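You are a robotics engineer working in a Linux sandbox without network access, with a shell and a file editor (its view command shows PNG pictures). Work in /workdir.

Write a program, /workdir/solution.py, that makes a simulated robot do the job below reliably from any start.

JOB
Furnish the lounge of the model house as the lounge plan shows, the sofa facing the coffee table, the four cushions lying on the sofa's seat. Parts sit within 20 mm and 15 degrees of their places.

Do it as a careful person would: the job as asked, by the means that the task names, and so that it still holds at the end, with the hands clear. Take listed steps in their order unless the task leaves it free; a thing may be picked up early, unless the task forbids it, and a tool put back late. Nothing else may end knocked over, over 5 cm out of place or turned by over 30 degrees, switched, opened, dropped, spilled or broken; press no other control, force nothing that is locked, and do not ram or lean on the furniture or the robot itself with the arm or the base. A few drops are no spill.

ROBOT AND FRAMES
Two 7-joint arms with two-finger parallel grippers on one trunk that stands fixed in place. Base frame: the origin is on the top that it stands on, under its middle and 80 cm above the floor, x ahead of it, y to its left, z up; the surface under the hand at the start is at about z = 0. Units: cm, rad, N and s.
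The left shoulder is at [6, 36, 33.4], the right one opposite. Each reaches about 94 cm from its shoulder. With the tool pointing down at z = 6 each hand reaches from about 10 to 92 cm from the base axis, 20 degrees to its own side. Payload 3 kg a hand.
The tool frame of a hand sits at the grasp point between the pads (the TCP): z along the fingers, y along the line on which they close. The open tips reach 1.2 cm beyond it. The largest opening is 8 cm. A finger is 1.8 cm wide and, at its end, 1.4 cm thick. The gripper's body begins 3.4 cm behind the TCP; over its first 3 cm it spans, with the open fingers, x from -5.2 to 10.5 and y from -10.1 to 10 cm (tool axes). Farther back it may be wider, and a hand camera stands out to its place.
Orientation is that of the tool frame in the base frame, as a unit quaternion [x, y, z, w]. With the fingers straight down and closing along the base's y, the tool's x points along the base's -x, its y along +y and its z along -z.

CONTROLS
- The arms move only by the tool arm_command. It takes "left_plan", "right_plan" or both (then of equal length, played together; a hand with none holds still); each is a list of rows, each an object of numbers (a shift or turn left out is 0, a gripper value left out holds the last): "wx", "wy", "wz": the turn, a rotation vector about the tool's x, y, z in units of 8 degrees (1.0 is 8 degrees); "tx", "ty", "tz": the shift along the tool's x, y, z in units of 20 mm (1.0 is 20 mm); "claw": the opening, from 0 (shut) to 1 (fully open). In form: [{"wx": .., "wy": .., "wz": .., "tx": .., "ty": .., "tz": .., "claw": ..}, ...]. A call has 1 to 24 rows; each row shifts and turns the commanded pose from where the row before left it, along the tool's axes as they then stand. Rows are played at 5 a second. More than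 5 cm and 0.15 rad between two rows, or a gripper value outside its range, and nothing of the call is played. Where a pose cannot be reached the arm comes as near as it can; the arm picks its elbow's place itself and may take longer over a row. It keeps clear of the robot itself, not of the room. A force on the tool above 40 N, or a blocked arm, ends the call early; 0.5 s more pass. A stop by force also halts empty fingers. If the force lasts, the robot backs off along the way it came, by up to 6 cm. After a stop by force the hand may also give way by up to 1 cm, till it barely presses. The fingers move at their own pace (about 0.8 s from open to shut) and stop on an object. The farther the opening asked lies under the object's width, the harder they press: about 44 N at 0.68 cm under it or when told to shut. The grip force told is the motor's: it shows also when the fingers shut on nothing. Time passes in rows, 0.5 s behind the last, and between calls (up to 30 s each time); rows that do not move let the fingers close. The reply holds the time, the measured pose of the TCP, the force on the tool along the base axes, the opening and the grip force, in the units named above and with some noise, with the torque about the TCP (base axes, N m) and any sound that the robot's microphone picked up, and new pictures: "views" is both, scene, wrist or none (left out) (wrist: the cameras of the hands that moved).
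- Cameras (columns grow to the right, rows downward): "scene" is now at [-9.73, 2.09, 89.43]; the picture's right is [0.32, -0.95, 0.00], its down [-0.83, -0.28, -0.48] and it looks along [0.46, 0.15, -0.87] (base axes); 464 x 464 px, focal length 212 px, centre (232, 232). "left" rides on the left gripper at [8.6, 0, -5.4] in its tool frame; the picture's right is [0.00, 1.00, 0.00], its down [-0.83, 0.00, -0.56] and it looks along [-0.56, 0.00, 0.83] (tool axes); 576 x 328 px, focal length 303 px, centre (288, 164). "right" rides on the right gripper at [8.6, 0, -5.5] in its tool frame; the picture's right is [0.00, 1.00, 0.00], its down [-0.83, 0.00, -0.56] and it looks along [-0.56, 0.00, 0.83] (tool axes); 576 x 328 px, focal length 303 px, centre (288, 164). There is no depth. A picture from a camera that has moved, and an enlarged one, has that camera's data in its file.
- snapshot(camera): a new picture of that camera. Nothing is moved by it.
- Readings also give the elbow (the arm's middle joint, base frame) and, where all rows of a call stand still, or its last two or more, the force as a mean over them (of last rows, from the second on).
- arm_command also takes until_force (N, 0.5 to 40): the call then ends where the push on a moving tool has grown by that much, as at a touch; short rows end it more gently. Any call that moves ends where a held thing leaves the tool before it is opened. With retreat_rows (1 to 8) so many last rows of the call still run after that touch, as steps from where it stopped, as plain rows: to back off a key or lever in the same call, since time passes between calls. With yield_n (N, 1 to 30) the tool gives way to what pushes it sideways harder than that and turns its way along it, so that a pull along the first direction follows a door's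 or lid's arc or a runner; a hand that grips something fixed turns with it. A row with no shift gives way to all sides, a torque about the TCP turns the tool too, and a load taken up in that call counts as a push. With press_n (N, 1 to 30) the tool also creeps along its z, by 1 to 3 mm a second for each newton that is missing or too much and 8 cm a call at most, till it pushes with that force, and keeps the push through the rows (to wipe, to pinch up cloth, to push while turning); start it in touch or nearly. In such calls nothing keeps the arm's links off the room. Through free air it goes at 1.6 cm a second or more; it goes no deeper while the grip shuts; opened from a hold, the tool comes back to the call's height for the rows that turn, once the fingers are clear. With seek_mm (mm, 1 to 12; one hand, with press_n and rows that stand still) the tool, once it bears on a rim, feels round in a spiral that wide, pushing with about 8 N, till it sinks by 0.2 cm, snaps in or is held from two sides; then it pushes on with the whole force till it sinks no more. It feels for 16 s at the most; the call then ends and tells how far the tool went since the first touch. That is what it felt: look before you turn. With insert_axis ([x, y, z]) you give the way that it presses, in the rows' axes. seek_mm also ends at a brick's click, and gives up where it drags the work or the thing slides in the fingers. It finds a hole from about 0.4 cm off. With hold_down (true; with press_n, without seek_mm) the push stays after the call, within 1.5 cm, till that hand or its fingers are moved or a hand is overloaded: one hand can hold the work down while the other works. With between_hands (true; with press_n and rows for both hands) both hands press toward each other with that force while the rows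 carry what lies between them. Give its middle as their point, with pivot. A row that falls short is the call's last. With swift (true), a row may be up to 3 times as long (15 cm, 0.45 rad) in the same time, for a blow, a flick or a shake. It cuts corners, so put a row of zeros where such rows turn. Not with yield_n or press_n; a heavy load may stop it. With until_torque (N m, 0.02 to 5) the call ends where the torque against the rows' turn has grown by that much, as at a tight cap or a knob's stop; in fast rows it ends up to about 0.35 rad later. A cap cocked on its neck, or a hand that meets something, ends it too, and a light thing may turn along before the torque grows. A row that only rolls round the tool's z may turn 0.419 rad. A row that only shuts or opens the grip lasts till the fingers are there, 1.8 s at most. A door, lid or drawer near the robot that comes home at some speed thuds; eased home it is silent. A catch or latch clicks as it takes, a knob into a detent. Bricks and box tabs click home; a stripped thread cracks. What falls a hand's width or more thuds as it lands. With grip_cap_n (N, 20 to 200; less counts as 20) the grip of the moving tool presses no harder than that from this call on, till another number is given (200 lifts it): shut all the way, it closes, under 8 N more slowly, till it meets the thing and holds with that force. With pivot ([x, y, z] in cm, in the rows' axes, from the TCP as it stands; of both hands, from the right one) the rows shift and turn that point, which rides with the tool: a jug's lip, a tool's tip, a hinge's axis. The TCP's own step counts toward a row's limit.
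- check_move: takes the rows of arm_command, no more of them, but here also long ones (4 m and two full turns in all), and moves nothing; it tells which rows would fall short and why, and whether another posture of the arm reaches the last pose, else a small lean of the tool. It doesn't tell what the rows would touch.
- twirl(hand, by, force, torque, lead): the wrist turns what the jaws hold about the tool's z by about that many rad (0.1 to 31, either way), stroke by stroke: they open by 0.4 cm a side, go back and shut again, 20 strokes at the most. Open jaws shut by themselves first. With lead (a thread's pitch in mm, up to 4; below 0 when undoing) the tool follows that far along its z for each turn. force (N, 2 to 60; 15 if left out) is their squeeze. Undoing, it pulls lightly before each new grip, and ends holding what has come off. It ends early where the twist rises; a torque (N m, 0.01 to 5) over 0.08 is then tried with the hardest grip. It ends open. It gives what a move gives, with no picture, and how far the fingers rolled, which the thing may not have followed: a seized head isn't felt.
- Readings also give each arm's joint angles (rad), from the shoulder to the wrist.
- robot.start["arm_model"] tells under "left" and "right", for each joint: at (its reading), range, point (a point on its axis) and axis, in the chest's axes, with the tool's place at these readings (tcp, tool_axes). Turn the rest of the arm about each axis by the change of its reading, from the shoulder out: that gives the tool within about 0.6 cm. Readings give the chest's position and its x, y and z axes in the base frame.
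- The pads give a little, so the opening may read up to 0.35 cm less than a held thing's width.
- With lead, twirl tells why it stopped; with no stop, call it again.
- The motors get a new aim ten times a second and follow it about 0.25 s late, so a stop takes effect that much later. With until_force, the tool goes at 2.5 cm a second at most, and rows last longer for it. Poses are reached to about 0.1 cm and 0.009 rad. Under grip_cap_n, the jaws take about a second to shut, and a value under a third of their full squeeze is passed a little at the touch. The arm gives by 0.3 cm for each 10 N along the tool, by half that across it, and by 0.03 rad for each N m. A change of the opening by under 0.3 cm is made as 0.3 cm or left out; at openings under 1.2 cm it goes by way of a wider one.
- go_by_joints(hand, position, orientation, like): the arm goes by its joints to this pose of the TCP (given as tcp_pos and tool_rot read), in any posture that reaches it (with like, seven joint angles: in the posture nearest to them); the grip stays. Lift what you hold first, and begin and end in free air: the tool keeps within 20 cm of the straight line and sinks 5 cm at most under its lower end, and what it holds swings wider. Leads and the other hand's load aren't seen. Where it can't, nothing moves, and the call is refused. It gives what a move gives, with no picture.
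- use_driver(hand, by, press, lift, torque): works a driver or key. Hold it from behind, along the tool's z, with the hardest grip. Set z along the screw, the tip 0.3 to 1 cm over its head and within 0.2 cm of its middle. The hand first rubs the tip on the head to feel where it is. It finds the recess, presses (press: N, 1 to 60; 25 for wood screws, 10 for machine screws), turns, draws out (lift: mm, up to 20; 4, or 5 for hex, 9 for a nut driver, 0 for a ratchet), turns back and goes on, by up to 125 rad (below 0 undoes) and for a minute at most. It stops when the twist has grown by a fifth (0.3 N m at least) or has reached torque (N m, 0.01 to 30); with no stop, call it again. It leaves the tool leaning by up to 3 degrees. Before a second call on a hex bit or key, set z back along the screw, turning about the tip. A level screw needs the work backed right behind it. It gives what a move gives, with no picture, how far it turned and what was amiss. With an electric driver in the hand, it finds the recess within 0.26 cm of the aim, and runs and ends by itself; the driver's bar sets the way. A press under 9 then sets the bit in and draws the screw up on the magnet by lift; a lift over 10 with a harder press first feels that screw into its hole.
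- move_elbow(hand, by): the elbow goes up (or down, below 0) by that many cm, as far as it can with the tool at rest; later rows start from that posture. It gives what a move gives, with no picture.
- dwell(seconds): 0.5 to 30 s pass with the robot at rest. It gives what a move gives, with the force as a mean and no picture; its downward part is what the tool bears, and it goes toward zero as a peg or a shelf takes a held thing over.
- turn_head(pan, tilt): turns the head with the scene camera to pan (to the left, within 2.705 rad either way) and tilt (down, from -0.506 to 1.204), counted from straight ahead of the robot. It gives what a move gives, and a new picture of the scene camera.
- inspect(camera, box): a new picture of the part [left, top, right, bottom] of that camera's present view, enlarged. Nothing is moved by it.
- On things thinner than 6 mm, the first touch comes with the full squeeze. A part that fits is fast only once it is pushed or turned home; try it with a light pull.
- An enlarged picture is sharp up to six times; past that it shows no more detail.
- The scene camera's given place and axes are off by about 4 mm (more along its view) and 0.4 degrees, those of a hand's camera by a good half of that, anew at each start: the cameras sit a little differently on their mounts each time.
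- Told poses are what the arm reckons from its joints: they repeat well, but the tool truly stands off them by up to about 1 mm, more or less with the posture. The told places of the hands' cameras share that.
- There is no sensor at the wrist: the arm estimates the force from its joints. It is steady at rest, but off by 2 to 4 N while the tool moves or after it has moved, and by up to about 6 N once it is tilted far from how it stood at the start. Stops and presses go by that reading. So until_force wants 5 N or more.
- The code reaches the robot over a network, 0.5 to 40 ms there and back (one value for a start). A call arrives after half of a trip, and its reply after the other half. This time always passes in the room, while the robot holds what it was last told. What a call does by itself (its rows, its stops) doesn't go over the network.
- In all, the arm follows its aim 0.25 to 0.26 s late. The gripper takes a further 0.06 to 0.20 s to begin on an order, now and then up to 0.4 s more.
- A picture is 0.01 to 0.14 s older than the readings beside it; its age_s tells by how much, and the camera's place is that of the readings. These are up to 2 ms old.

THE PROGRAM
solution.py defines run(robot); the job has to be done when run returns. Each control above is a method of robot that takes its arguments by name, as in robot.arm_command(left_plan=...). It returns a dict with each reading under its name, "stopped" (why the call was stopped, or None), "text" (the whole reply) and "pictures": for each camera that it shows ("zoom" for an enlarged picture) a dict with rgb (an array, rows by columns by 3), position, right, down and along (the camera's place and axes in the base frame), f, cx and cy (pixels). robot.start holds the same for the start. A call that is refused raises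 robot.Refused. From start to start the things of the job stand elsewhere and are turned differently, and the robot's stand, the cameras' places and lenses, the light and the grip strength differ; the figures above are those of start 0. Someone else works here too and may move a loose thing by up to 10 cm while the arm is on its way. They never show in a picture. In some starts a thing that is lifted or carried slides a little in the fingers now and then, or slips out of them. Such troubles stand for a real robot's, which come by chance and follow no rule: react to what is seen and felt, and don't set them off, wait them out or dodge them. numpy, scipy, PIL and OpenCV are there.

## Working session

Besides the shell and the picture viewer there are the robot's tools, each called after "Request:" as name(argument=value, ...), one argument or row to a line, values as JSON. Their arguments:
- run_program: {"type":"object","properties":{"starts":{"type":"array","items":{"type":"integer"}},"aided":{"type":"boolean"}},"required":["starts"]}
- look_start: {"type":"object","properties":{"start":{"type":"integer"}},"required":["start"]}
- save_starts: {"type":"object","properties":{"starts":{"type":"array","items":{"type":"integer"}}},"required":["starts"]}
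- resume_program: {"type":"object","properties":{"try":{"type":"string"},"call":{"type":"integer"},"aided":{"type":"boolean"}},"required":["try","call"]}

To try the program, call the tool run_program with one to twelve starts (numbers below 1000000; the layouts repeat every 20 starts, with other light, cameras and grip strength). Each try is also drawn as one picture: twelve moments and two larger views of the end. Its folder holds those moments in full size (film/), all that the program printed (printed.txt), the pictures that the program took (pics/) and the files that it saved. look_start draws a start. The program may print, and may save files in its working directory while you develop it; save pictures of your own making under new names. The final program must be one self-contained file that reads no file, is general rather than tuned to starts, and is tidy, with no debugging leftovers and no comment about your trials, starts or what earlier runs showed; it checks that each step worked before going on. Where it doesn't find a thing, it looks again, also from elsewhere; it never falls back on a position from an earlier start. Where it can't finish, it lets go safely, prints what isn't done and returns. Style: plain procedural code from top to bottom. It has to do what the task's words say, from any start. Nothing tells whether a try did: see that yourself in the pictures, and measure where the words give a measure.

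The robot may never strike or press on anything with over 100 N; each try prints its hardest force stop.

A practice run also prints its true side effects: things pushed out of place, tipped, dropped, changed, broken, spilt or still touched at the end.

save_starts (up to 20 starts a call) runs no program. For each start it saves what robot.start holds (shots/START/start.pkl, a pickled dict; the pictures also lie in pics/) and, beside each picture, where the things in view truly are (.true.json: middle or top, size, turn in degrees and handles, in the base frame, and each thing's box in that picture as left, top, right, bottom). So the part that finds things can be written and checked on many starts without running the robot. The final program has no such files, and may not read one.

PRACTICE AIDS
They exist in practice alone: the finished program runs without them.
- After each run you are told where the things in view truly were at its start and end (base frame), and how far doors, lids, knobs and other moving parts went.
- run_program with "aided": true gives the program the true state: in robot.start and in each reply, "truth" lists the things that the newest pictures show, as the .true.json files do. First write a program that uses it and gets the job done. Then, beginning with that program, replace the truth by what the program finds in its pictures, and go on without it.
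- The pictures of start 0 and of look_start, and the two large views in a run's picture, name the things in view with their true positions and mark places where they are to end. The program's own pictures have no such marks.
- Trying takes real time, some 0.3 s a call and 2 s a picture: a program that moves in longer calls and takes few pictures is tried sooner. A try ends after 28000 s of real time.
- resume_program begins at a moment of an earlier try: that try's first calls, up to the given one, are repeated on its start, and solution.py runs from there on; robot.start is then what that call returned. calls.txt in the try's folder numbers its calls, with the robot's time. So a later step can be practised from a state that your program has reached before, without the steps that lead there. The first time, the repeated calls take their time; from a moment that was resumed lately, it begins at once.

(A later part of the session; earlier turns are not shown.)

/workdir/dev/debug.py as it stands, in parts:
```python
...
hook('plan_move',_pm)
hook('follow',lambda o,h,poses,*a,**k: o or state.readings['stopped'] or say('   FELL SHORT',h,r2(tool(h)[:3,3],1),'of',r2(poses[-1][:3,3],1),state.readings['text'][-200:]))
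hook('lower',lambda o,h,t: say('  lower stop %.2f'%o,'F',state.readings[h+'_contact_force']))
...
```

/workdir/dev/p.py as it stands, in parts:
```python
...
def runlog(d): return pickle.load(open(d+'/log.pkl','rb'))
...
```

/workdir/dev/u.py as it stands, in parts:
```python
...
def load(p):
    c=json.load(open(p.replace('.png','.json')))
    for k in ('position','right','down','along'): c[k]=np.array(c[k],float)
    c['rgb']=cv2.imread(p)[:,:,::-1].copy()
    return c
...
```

View /workdir/runs/012_start1/film.png

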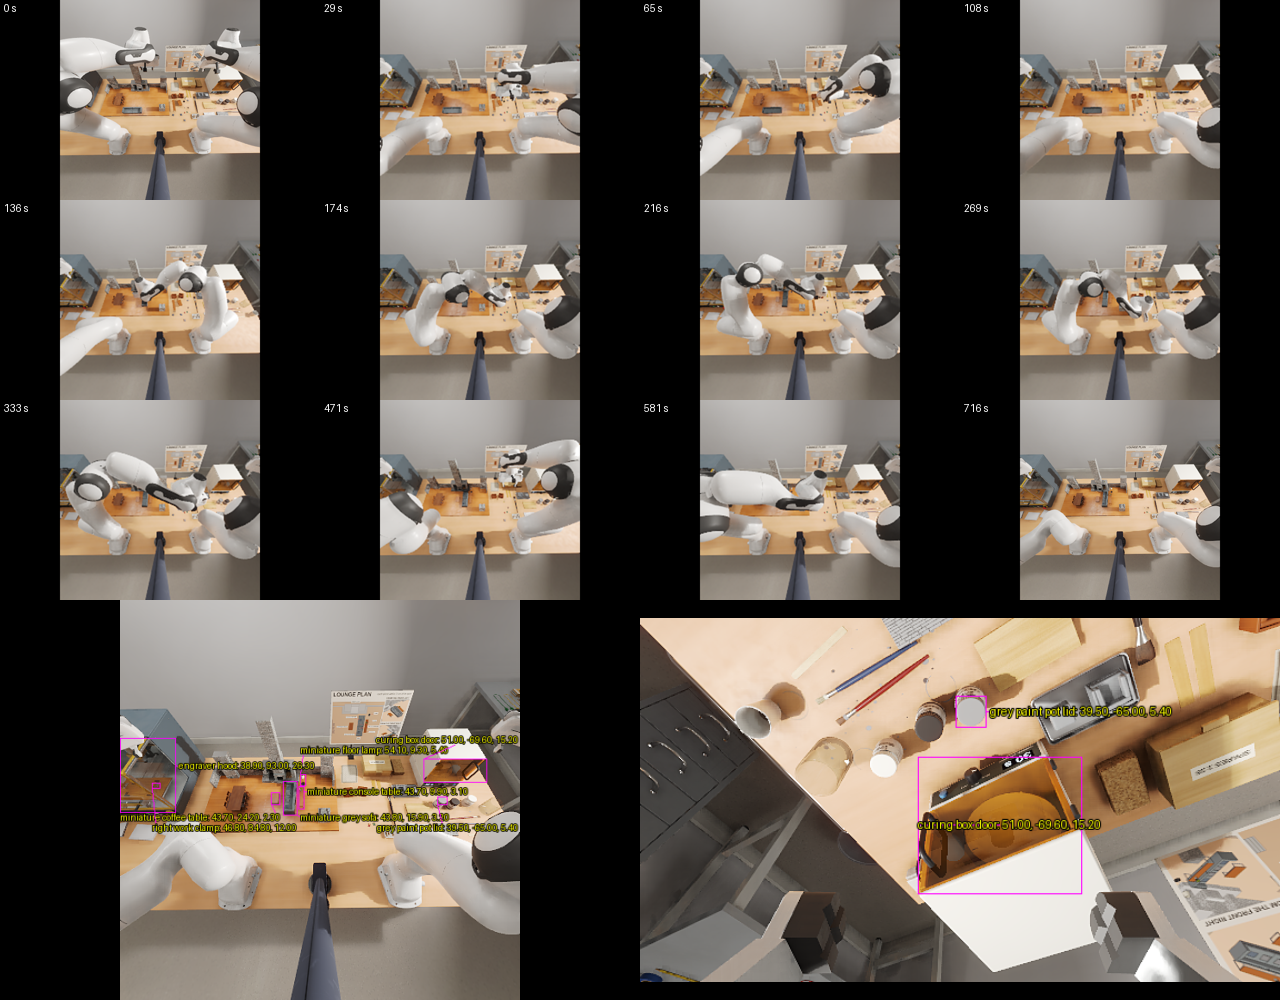

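```bash
cd /workdir && sed -i "s/,state.readings\['text'\]\[-200:\]))/,'elbows',state.readings['left_elbow'],state.readings['right_elbow'],'q',state.readings[h+'_joint angles'],[l for l in state.readings['text'].split('\\\\n') if 'short' in l or 'reach' in l]))/" dev/debug.py && grep -n "FELL" dev/debug.py | cut -c1-50; grep -E "^\[" runs/012_start1/log.txt | sed -n '86,400p' | grep -E "plan|FELL|CHECK|MOVED|FAILED" | cut -c1-150 | head -70; sed -n '188,192p' runs/012_start1/calls.txt | cut -c1-300; python3 - <<'E'
exec(open('dev/p.py').read())
L=runlog('runs/012_start1')
for i in (0,1,4,8,12,16,23,30,44,51,60,130): r=L['views'][i]['readings']; print(i,r['left_elbow'],r['right_elbow'],r['right_tcp_pos'],r['right_joint angles'])
print(L['views'][51]['readings']['text'])
st=pickle.load(open('shots/0/start.pkl','rb')); print(st['arm_model']['right'])
E
```

```text
56:hook('follow',lambda o,h,poses,*a,**k: o or sta
[192]    FELL SHORT left [19.3, -21.6, 28.2] of [19.2, -21.6, 31.1] .1]
[193]    FELL SHORT left [19.6, -22.3, 28.5] of [19.7, -24.8, 7.5]  64.1]
[194]    FELL SHORT left [19.6, -22.3, 28.6] of [19.6, -22.3, 31.5]  64.1]
[194]   pick FAILED w 7.99
[194] MOVED back grey cushion False t=263
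[202]  plan back grey cushion cost 11.5 left pick [19.7, -24.8, 1.5] yaw 2 lean 12 drop [45.6, 17.2, 4.8] yaw -180 lean 12
[203]    FELL SHORT left [21.5, -15.8, 28.0] of [19.7, -24.8, 7.5]  64.1]
[205]    FELL SHORT left [20.7, -15.5, 31.0] of [19.7, -24.8, 7.5] .1]
[206]   pick FAILED w 7.99
[206] MOVED back grey cushion False t=274
[214]  plan back grey cushion cost 15.2 left pick [19.7, -24.7, 1.7] yaw -178 lean 12 drop [45.6, 17.2, 4.8] yaw 0 lean 12
[214]  plan back grey cushion cost 9.8 left pick [19.7, -24.7, 1.7] yaw 2 lean 12 drop [40.8, -3.0, 2.7] yaw -45 lean 12
[215]    FELL SHORT left [19.3, -21.8, 28.0] of [19.7, -24.7, 7.7] t joints allow a turn about the tool's z of: [0.175, -0.524]
[216]    FELL SHORT left [19.3, -21.8, 28.2] of [19.3, -21.8, 31.0] 64.08]
[217]    FELL SHORT left [19.3, -21.8, 28.2] of [19.7, -24.7, 7.7] 64.08]
[218]    FELL SHORT left [19.3, -21.8, 28.2] of [19.3, -21.8, 31.2] 64.08]
[218]   pick FAILED w 7.99
[218] MOVED back grey cushion False t=286
[226]  plan back grey cushion cost 17.5 left pick [19.7, -24.7, 1.5] yaw 2 lean 12 drop [45.6, 17.2, 4.8] yaw -180 lean 12
[226]  plan back grey cushion cost 9.7 left pick [19.7, -24.7, 1.5] yaw 2 lean 12 drop [40.8, -3.0, 2.7] yaw -0 lean 12
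[227]    FELL SHORT left [21.6, -15.8, 28.3] of [19.7, -24.7, 7.5] 64.11]
[229]    FELL SHORT left [20.8, -15.6, 31.2] of [19.7, -24.7, 7.5] 4.01]
[230]   pick FAILED w 7.99
[230] MOVED back grey cushion False t=297
[238]  plan back grey cushion cost 21.2 left pick [19.7, -24.7, 1.6] yaw -178 lean 12 drop [45.6, 17.2, 4.8] yaw 0 lean 12
[238]  plan back grey cushion cost 13.7 left pick [19.7, -24.7, 1.6] yaw -178 lean 12 drop [40.8, -3.0, 2.7] yaw 180 lean 12
[239]    FELL SHORT left [19.3, -21.8, 28.1] of [19.7, -24.7, 7.6] 64.09]
[240]    FELL SHORT left [19.3, -21.8, 28.1] of [19.3, -21.8, 31.1] 64.09]
[241]    FELL SHORT left [19.3, -21.8, 28.1] of [19.7, -24.7, 7.6] 64.09]
[242]    FELL SHORT left [19.3, -21.8, 28.1] of [19.3, -21.8, 31.1] 64.09]
[242]   pick FAILED w 7.99
[242] MOVED back grey cushion False t=308
[243]    FELL SHORT left [19.3, -21.8, 28.1] of [32.0, 62.0, 47.0] 64.09]
[244]    FELL SHORT left [19.3, -21.8, 28.1] of [19.3, -21.8, 31.1] 64.09]
[245]    FELL SHORT left [19.3, -21.8, 28.1] of [32.0, 62.0, 47.0] 64.09]
[246]    FELL SHORT left [19.3, -21.8, 28.1] of [19.3, -21.8, 31.1] 64.09]
[247]    FELL SHORT left [19.3, -21.8, 28.1] of [19.3, -21.8, 30.0] 64.09]
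[256]  plan front grey cushion cost 0.9 right pick [42.3, -31.7, 1.4] yaw 31 lean 0 drop [41.6, 17.1, 4.6] yaw 90 lean 0
[276] MOVED front grey cushion True t=345
[284]  plan front blue cushion cost 10.6 right pick [25.3, -13.7, 1.6] yaw 53 lean 12 drop [37.8, 17.1, 4.8] yaw 0 lean 12
[304] MOVED front blue cushion True t=378
[328]  plan palm cost 6.7 left pick [40.6, -27.4, 1.9] yaw -25 lean 28 drop [47.1, 8.9, 6.5] yaw -105 lean 48
[350] MOVED palm False t=429
[358]  plan palm cost 0.3 left pick [47.6, 9.7, 6.3] yaw 176 lean 0 drop [47.3, 9.9, 6.3] yaw -120 lean 0
[378] MOVED palm True t=467
[396]  plan back grey cushion cost 21.9 left pick [19.7, -24.8, 1.3] yaw -88 lean 0 drop [45.8, 17.0, 4.7] yaw -90 lean 0
[396]  plan back grey cushion cost 15.7 left pick [19.7, -24.8, 1.3] yaw -88 lean 0 drop [40.8, -3.0, 2.6] yaw -45 lean 0
[397]    FELL SHORT left [21.8, -20.0, 28.3] of [19.7, -24.8, 7.3]  63.72]
[398]    FELL SHORT left [21.8, -19.9, 28.3] of [21.8, -20.0, 31.3]  63.72]
[399]    FELL SHORT left [24.3, -22.2, 30.0] of [19.7, -24.8, 7.3] 63.72]
[400]   pick FAILED w 7.99
[400] MOVED back grey cushion False t=492
[408]  plan back grey cushion cost 24.3 left pick [19.7, -24.7, 1.4] yaw 92 lean 0 drop [45.8, 17.0, 4.6] yaw -90 lean 0
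[408]  plan back grey cushion cost 15.7 left pick [19.7, -24.7, 1.4] yaw 92 lean 0 drop [40.8, -3.0, 2.6] yaw 135 lean 0
[410]    FELL SHORT left [19.6, -24.7, 40.1] of [19.7, -24.7, 7.3] 63.72]
[412]    FELL SHORT left [19.7, -24.8, 39.9] of [19.7, -24.7, 7.3] 63.72]
[413]   pick FAILED w 7.99
[413] MOVED back grey cushion False t=512
[422]  plan back grey cushion cost 24.8 left pick [19.7, -24.8, 1.5] yaw 2 lean 12 drop [45.8, 17.0, 4.8] yaw -90 lean 12
[422]  plan back grey cushion cost 15.8 left pick [19.7, -24.8, 1.5] yaw 2 lean 12 drop [40.8, -3.0, 2.7] yaw -45 lean 12
[423]    FELL SHORT left [19.7, -24.8, 35.0] of [19.7, -24.8, 7.5] 63.72]
[425]    FELL SHORT left [19.6, -24.8, 34.8] of [19.7, -24.8, 7.5] 63.72]
[426]   pick FAILED w 7.99
[426] MOVED back grey cushion False t=530
[434]  plan back grey cushion cost 27.4 left pick [19.7, -24.8, 1.5] yaw -178 lean 12 drop [45.8, 17.0, 4.9] yaw -90 lean 12
[434]  plan back grey cushion cost 20.6 left pick [19.7, -24.8, 1.3] yaw -88 lean 0 drop [40.8, -3.0, 2.6] yaw 180 lean 0
[457] MOVED back grey cushion True t=589
188 297.4 s inspect
189 298.6 s arm_command
190 298.6 s inspect
191 303.3 s arm_command
192 304.0 s arm_command
0 [-9.6, 38.81, 62.01] [1.69, -35.49, 65.79] [49.43, -40.88, 47.0] [-0.113, -0.389, 0.0, 2.122, 0.0, 1.408, -0.113]
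1 [-9.6, 38.81, 62.01] [-6.23, -33.2, 63.61] [31.99, -62.08, 47.05] [-0.408, -0.632, -0.281, 2.288, -0.164, 1.468, -0.091]
4 [-9.29, 38.6, 62.1] [13.31, -33.89, 65.19] [46.54, -23.12, 24.71] [0.033, -0.019, 0.229, 2.279, 0.115, 1.288, 0.202]
8 [-9.31, 38.58, 62.11] [2.0, -34.49, 65.81] [29.9, -23.17, 23.65] [0.112, -0.365, 0.243, 2.679, 0.265, 1.401, 0.192]
12 [-9.32, 38.59, 62.19] [17.3, -25.18, 62.1] [31.8, 15.72, 26.72] [0.438, 0.274, 0.654, 1.939, 0.059, 1.103, 1.054]
16 [-9.28, 38.6, 62.2] [7.19, -34.49, 65.99] [40.83, -27.11, 24.99] [0.028, -0.213, 0.18, 2.485, 0.115, 1.281, 0.141]
23 [-0.11, 38.7, 65.39] [-6.41, -33.12, 63.52] [31.72, -61.94, 46.81] [-0.41, -0.641, -0.279, 2.3, -0.168, 1.468, -0.093]
30 [-9.7, 39.29, 61.81] [13.29, -33.62, 65.11] [42.65, -21.8, 25.72] [-0.176, -0.019, 0.463, 2.26, 0.169, 1.475, 0.218]
44 [24.71, 21.11, 55.71] [-3.4, -29.81, 64.1] [32.05, -61.96, 47.07] [-0.656, -0.606, -0.094, 2.292, -0.054, 1.456, -0.204]
51 [3.09, 30.42, 65.41] [-3.4, -29.81, 64.1] [32.04, -61.97, 47.06] [-0.656, -0.606, -0.096, 2.292, -0.054, 1.456, -0.204]
60 [6.5, 29.0, 65.28] [-3.4, -29.8, 64.1] [32.07, -61.94, 47.08] [-0.654, -0.606, -0.096, 2.292, -0.056, 1.456, -0.202]
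130 [10.81, 45.6, 64.3] [-5.9, -32.89, 63.72] [32.2, -61.89, 47.07] [-0.426, -0.628, -0.26, 2.288, -0.157, 1.468, -0.105]
clock: 295.3
left_tcp_pos: [19.54, -10.86, 28.19]
left_tool_rot: [0.707, 0.707, -0.003, -0.001]
left_contact_force: [-0.2, -0.6, -1.0]
left_mean force: [-0.06, -0.65, -0.67]
left_moment: [0.0, 0.1, -0.06]
left_gripper_width: 7.99
left_grasp_force: 0.0
left_joint angles: [0.403, -0.183, 0.866, 2.342, 0.183, 0.927, -0.421]
left_elbow: [3.09, 30.42, 65.41]
right_tcp_pos: [32.04, -61.97, 47.06]
right_tool_rot: [0.259, 0.966, 0.0, -0.001]
right_contact_force: [0.0, -0.5, 1.3]
right_mean force: [0.05, -0.47, 1.39]
right_moment: [-0.02, -0.04, -0.02]
right_gripper_width: 8.0
right_grasp_force: 0.0
right_joint angles: [-0.656, -0.606, -0.096, 2.292, -0.054, 1.456, -0.204]
right_elbow: [-3.4, -29.81, 64.1]
left joints allow a turn about the tool's z of: [3.316, -2.967]
chest position: [-0.03, 0.02, 33.39]
chest axes: [[1.0, 0.0, 0.0], [0.0, 1.0, 0.0], [0.0, 0.0, 1.0]]
head pan, tilt: [-0.014, 1.038]
{'at': [0.35099, 0.36792, 0.09407, 1.65928, -0.03787, 1.11684, 0.45518], 'range': [[-2.86234, 2.86234], [-1.72788, 1.72788], [-2.86234, 2.86234], [0.10472, 3.03687], [-2.86234, 2.86234], [-0.57596, 3.12414], [-3.64774, 2.07694]], 'point': [[6.0, -36.0, 0.0], [6.0, -36.0, 0.0], [16.67, -32.09, 29.49], [23.6, -28.73, 26.53], [57.98, -12.24, 17.08], [57.98, -12.24, 17.08], [65.87, -8.38, 6.37]], 'axis': [[0.0, 0.0, 1.0], [-0.3438, 0.9391, 0.0], [0.3378, 0.1237, 0.9331], [-0.4246, 0.9047, 0.0338], [0.8069, 0.3951, -0.4392], [-0.4399, 0.8981, -0.0003], [-0.0006, -0.0006, -1.0]], 'slides': [False, False, False, False, False, False, False], 'tcp': [65.87, -8.39, -3.63], 'tool_axes': [[-1.0, -0.0002, 0.0006], [-0.0002, 1.0, -0.0006], [-0.0006, -0.0006, -1.0]]}
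```

```bash
cd /workdir && ls -la . src dev runs | head -100 && wc -l src/*.py && cat dev/build.sh
```

```text
.:
total 100
drwxr-xr-x 10 agent agent  4096 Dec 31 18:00 .
drwxr-xr-x 22 root  root   4096 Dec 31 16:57 ..
drwxr-xr-x  2 agent agent  4096 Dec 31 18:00 __pycache__
drwxr-xr-x  2 agent agent  4096 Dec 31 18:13 dev
drwxr-xr-x  2 agent agent  4096 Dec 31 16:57 pics
drwxr-xr-x 34 agent agent  4096 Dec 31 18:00 runs
drwxr-xr-x 22 agent agent  4096 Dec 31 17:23 shots
-rw-r--r--  1 agent agent   557 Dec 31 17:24 show_true.py
-rw-r--r--  1 agent agent 51186 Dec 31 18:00 solution.py
drwxr-xr-x  2 agent agent  4096 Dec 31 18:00 src
drwxr-xr-x  3 agent agent  4096 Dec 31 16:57 start0
drwxr-xr-x  2 agent agent  4096 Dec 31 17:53 v

dev:
total 80
drwxr-xr-x  2 agent agent 4096 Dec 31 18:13 .
drwxr-xr-x 10 agent agent 4096 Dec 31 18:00 ..
-rw-r--r--  1 agent agent 1722 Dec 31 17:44 ba.pkl
-rw-r--r--  1 agent agent 1964 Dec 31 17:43 ba.py
-rwxr-xr-x  1 agent agent  154 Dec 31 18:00 build.sh
-rw-r--r--  1 agent agent 1690 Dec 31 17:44 cols.py
-rw-r--r--  1 agent agent 4649 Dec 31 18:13 debug.py
-rw-r--r--  1 agent agent 1242 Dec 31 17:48 fc.pkl
-rw-r--r--  1 agent agent 1559 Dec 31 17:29 hand.py
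-rw-r--r--  1 agent agent 2167 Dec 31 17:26 lib0.py
-rw-r--r--  1 agent agent 2432 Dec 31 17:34 lib1.py
-rw-r--r--  1 agent agent  391 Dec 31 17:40 mont.py
-rw-r--r--  1 agent agent 1876 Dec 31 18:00 p.py
-rw-r--r--  1 agent agent 1944 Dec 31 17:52 palmfit.py
-rw-r--r--  1 agent agent  918 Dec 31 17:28 plan.py
-rw-r--r--  1 agent agent 2318 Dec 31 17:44 sweep.py
-rw-r--r--  1 agent agent 1170 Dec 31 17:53 t1.py
-rw-r--r--  1 agent agent 2039 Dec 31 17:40 u.py
-rw-r--r--  1 agent agent  707 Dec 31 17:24 up.py

runs:
total 136
drwxr-xr-x 34 agent agent 4096 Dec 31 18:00 .
drwxr-xr-x 10 agent agent 4096 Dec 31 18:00 ..
drwxr-xr-x  3 agent agent 4096 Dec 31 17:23 002_start1
drwxr-xr-x  4 agent agent 4096 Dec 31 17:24 003_start1
drwxr-xr-x  4 agent agent 4096 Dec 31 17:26 004_start0
drwxr-xr-x  4 agent agent 4096 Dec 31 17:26 004_start2
drwxr-xr-x  4 agent agent 4096 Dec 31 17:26 004_start3
drwxr-xr-x  4 agent agent 4096 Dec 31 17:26 004_start4
drwxr-xr-x  4 agent agent 4096 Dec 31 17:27 005_start1
drwxr-xr-x  4 agent agent 4096 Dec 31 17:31 006_start0
drwxr-xr-x  4 agent agent 4096 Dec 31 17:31 006_start1
drwxr-xr-x  4 agent agent 4096 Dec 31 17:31 006_start2
drwxr-xr-x  4 agent agent 4096 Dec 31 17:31 006_start3
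drwxr-xr-x  4 agent agent 4096 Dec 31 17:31 006_start4
drwxr-xr-x  4 agent agent 4096 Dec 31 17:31 006_start5
drwxr-xr-x  4 agent agent 4096 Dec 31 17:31 006_start6
drwxr-xr-x  4 agent agent 4096 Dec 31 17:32 006_start7
drwxr-xr-x  4 agent agent 4096 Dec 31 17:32 006_start8
drwxr-xr-x  4 agent agent 4096 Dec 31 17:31 006_start9
drwxr-xr-x  4 agent agent 4096 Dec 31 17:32 007_start10
drwxr-xr-x  4 agent agent 4096 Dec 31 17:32 007_start11
drwxr-xr-x  4 agent agent 4096 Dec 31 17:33 007_start12
drwxr-xr-x  4 agent agent 4096 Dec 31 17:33 007_start13
drwxr-xr-x  4 agent agent 4096 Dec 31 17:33 007_start14
drwxr-xr-x  4 agent agent 4096 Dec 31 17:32 007_start15
drwxr-xr-x  4 agent agent 4096 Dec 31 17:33 007_start16
drwxr-xr-x  4 agent agent 4096 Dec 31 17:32 007_start17
drwxr-xr-x  4 agent agent 4096 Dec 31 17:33 007_start18
drwxr-xr-x  4 agent agent 4096 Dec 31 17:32 007_start19
drwxr-xr-x  4 agent agent 4096 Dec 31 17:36 008_start1
drwxr-xr-x  4 agent agent 4096 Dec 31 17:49 009_start0
drwxr-xr-x  4 agent agent 4096 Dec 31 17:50 010_start0
drwxr-xr-x  4 agent agent 4096 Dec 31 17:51 011_start0
drwxr-xr-x  4 agent agent 4096 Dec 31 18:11 012_start1

src:
total 64
drwxr-xr-x  2 agent agent  4096 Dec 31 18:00 .
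drwxr-xr-x 10 agent agent  4096 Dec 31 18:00 ..
-rw-r--r--  1 agent agent  3105 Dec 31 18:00 a_base.py
-rw-r--r--  1 agent agent  7389 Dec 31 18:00 b_models.py
-rw-r--r--  1 agent agent  8476 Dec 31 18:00 c_see.py
-rw-r--r--  1 agent agent  2817 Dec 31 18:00 d_map.py
-rw-r--r--  1 agent agent  6261 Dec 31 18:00 e_move.py
-rw-r--r--  1 agent agent  8111 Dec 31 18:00 f_look.py
-rw-r--r--  1 agent agent 10534 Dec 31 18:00 g_work.py
   90 src/a_base.py
  128 src/b_models.py
  152 src/c_see.py
   69 src/d_map.py
  134 src/e_move.py
  164 src/f_look.py
  228 src/g_work.py
  965 total
#!/bin/bash
cd /workdir; cat src/*.py > solution.py
[ -n "$1" ] && cat dev/debug.py >> solution.py
python3 -m py_compile solution.py && wc -l solution.py
```

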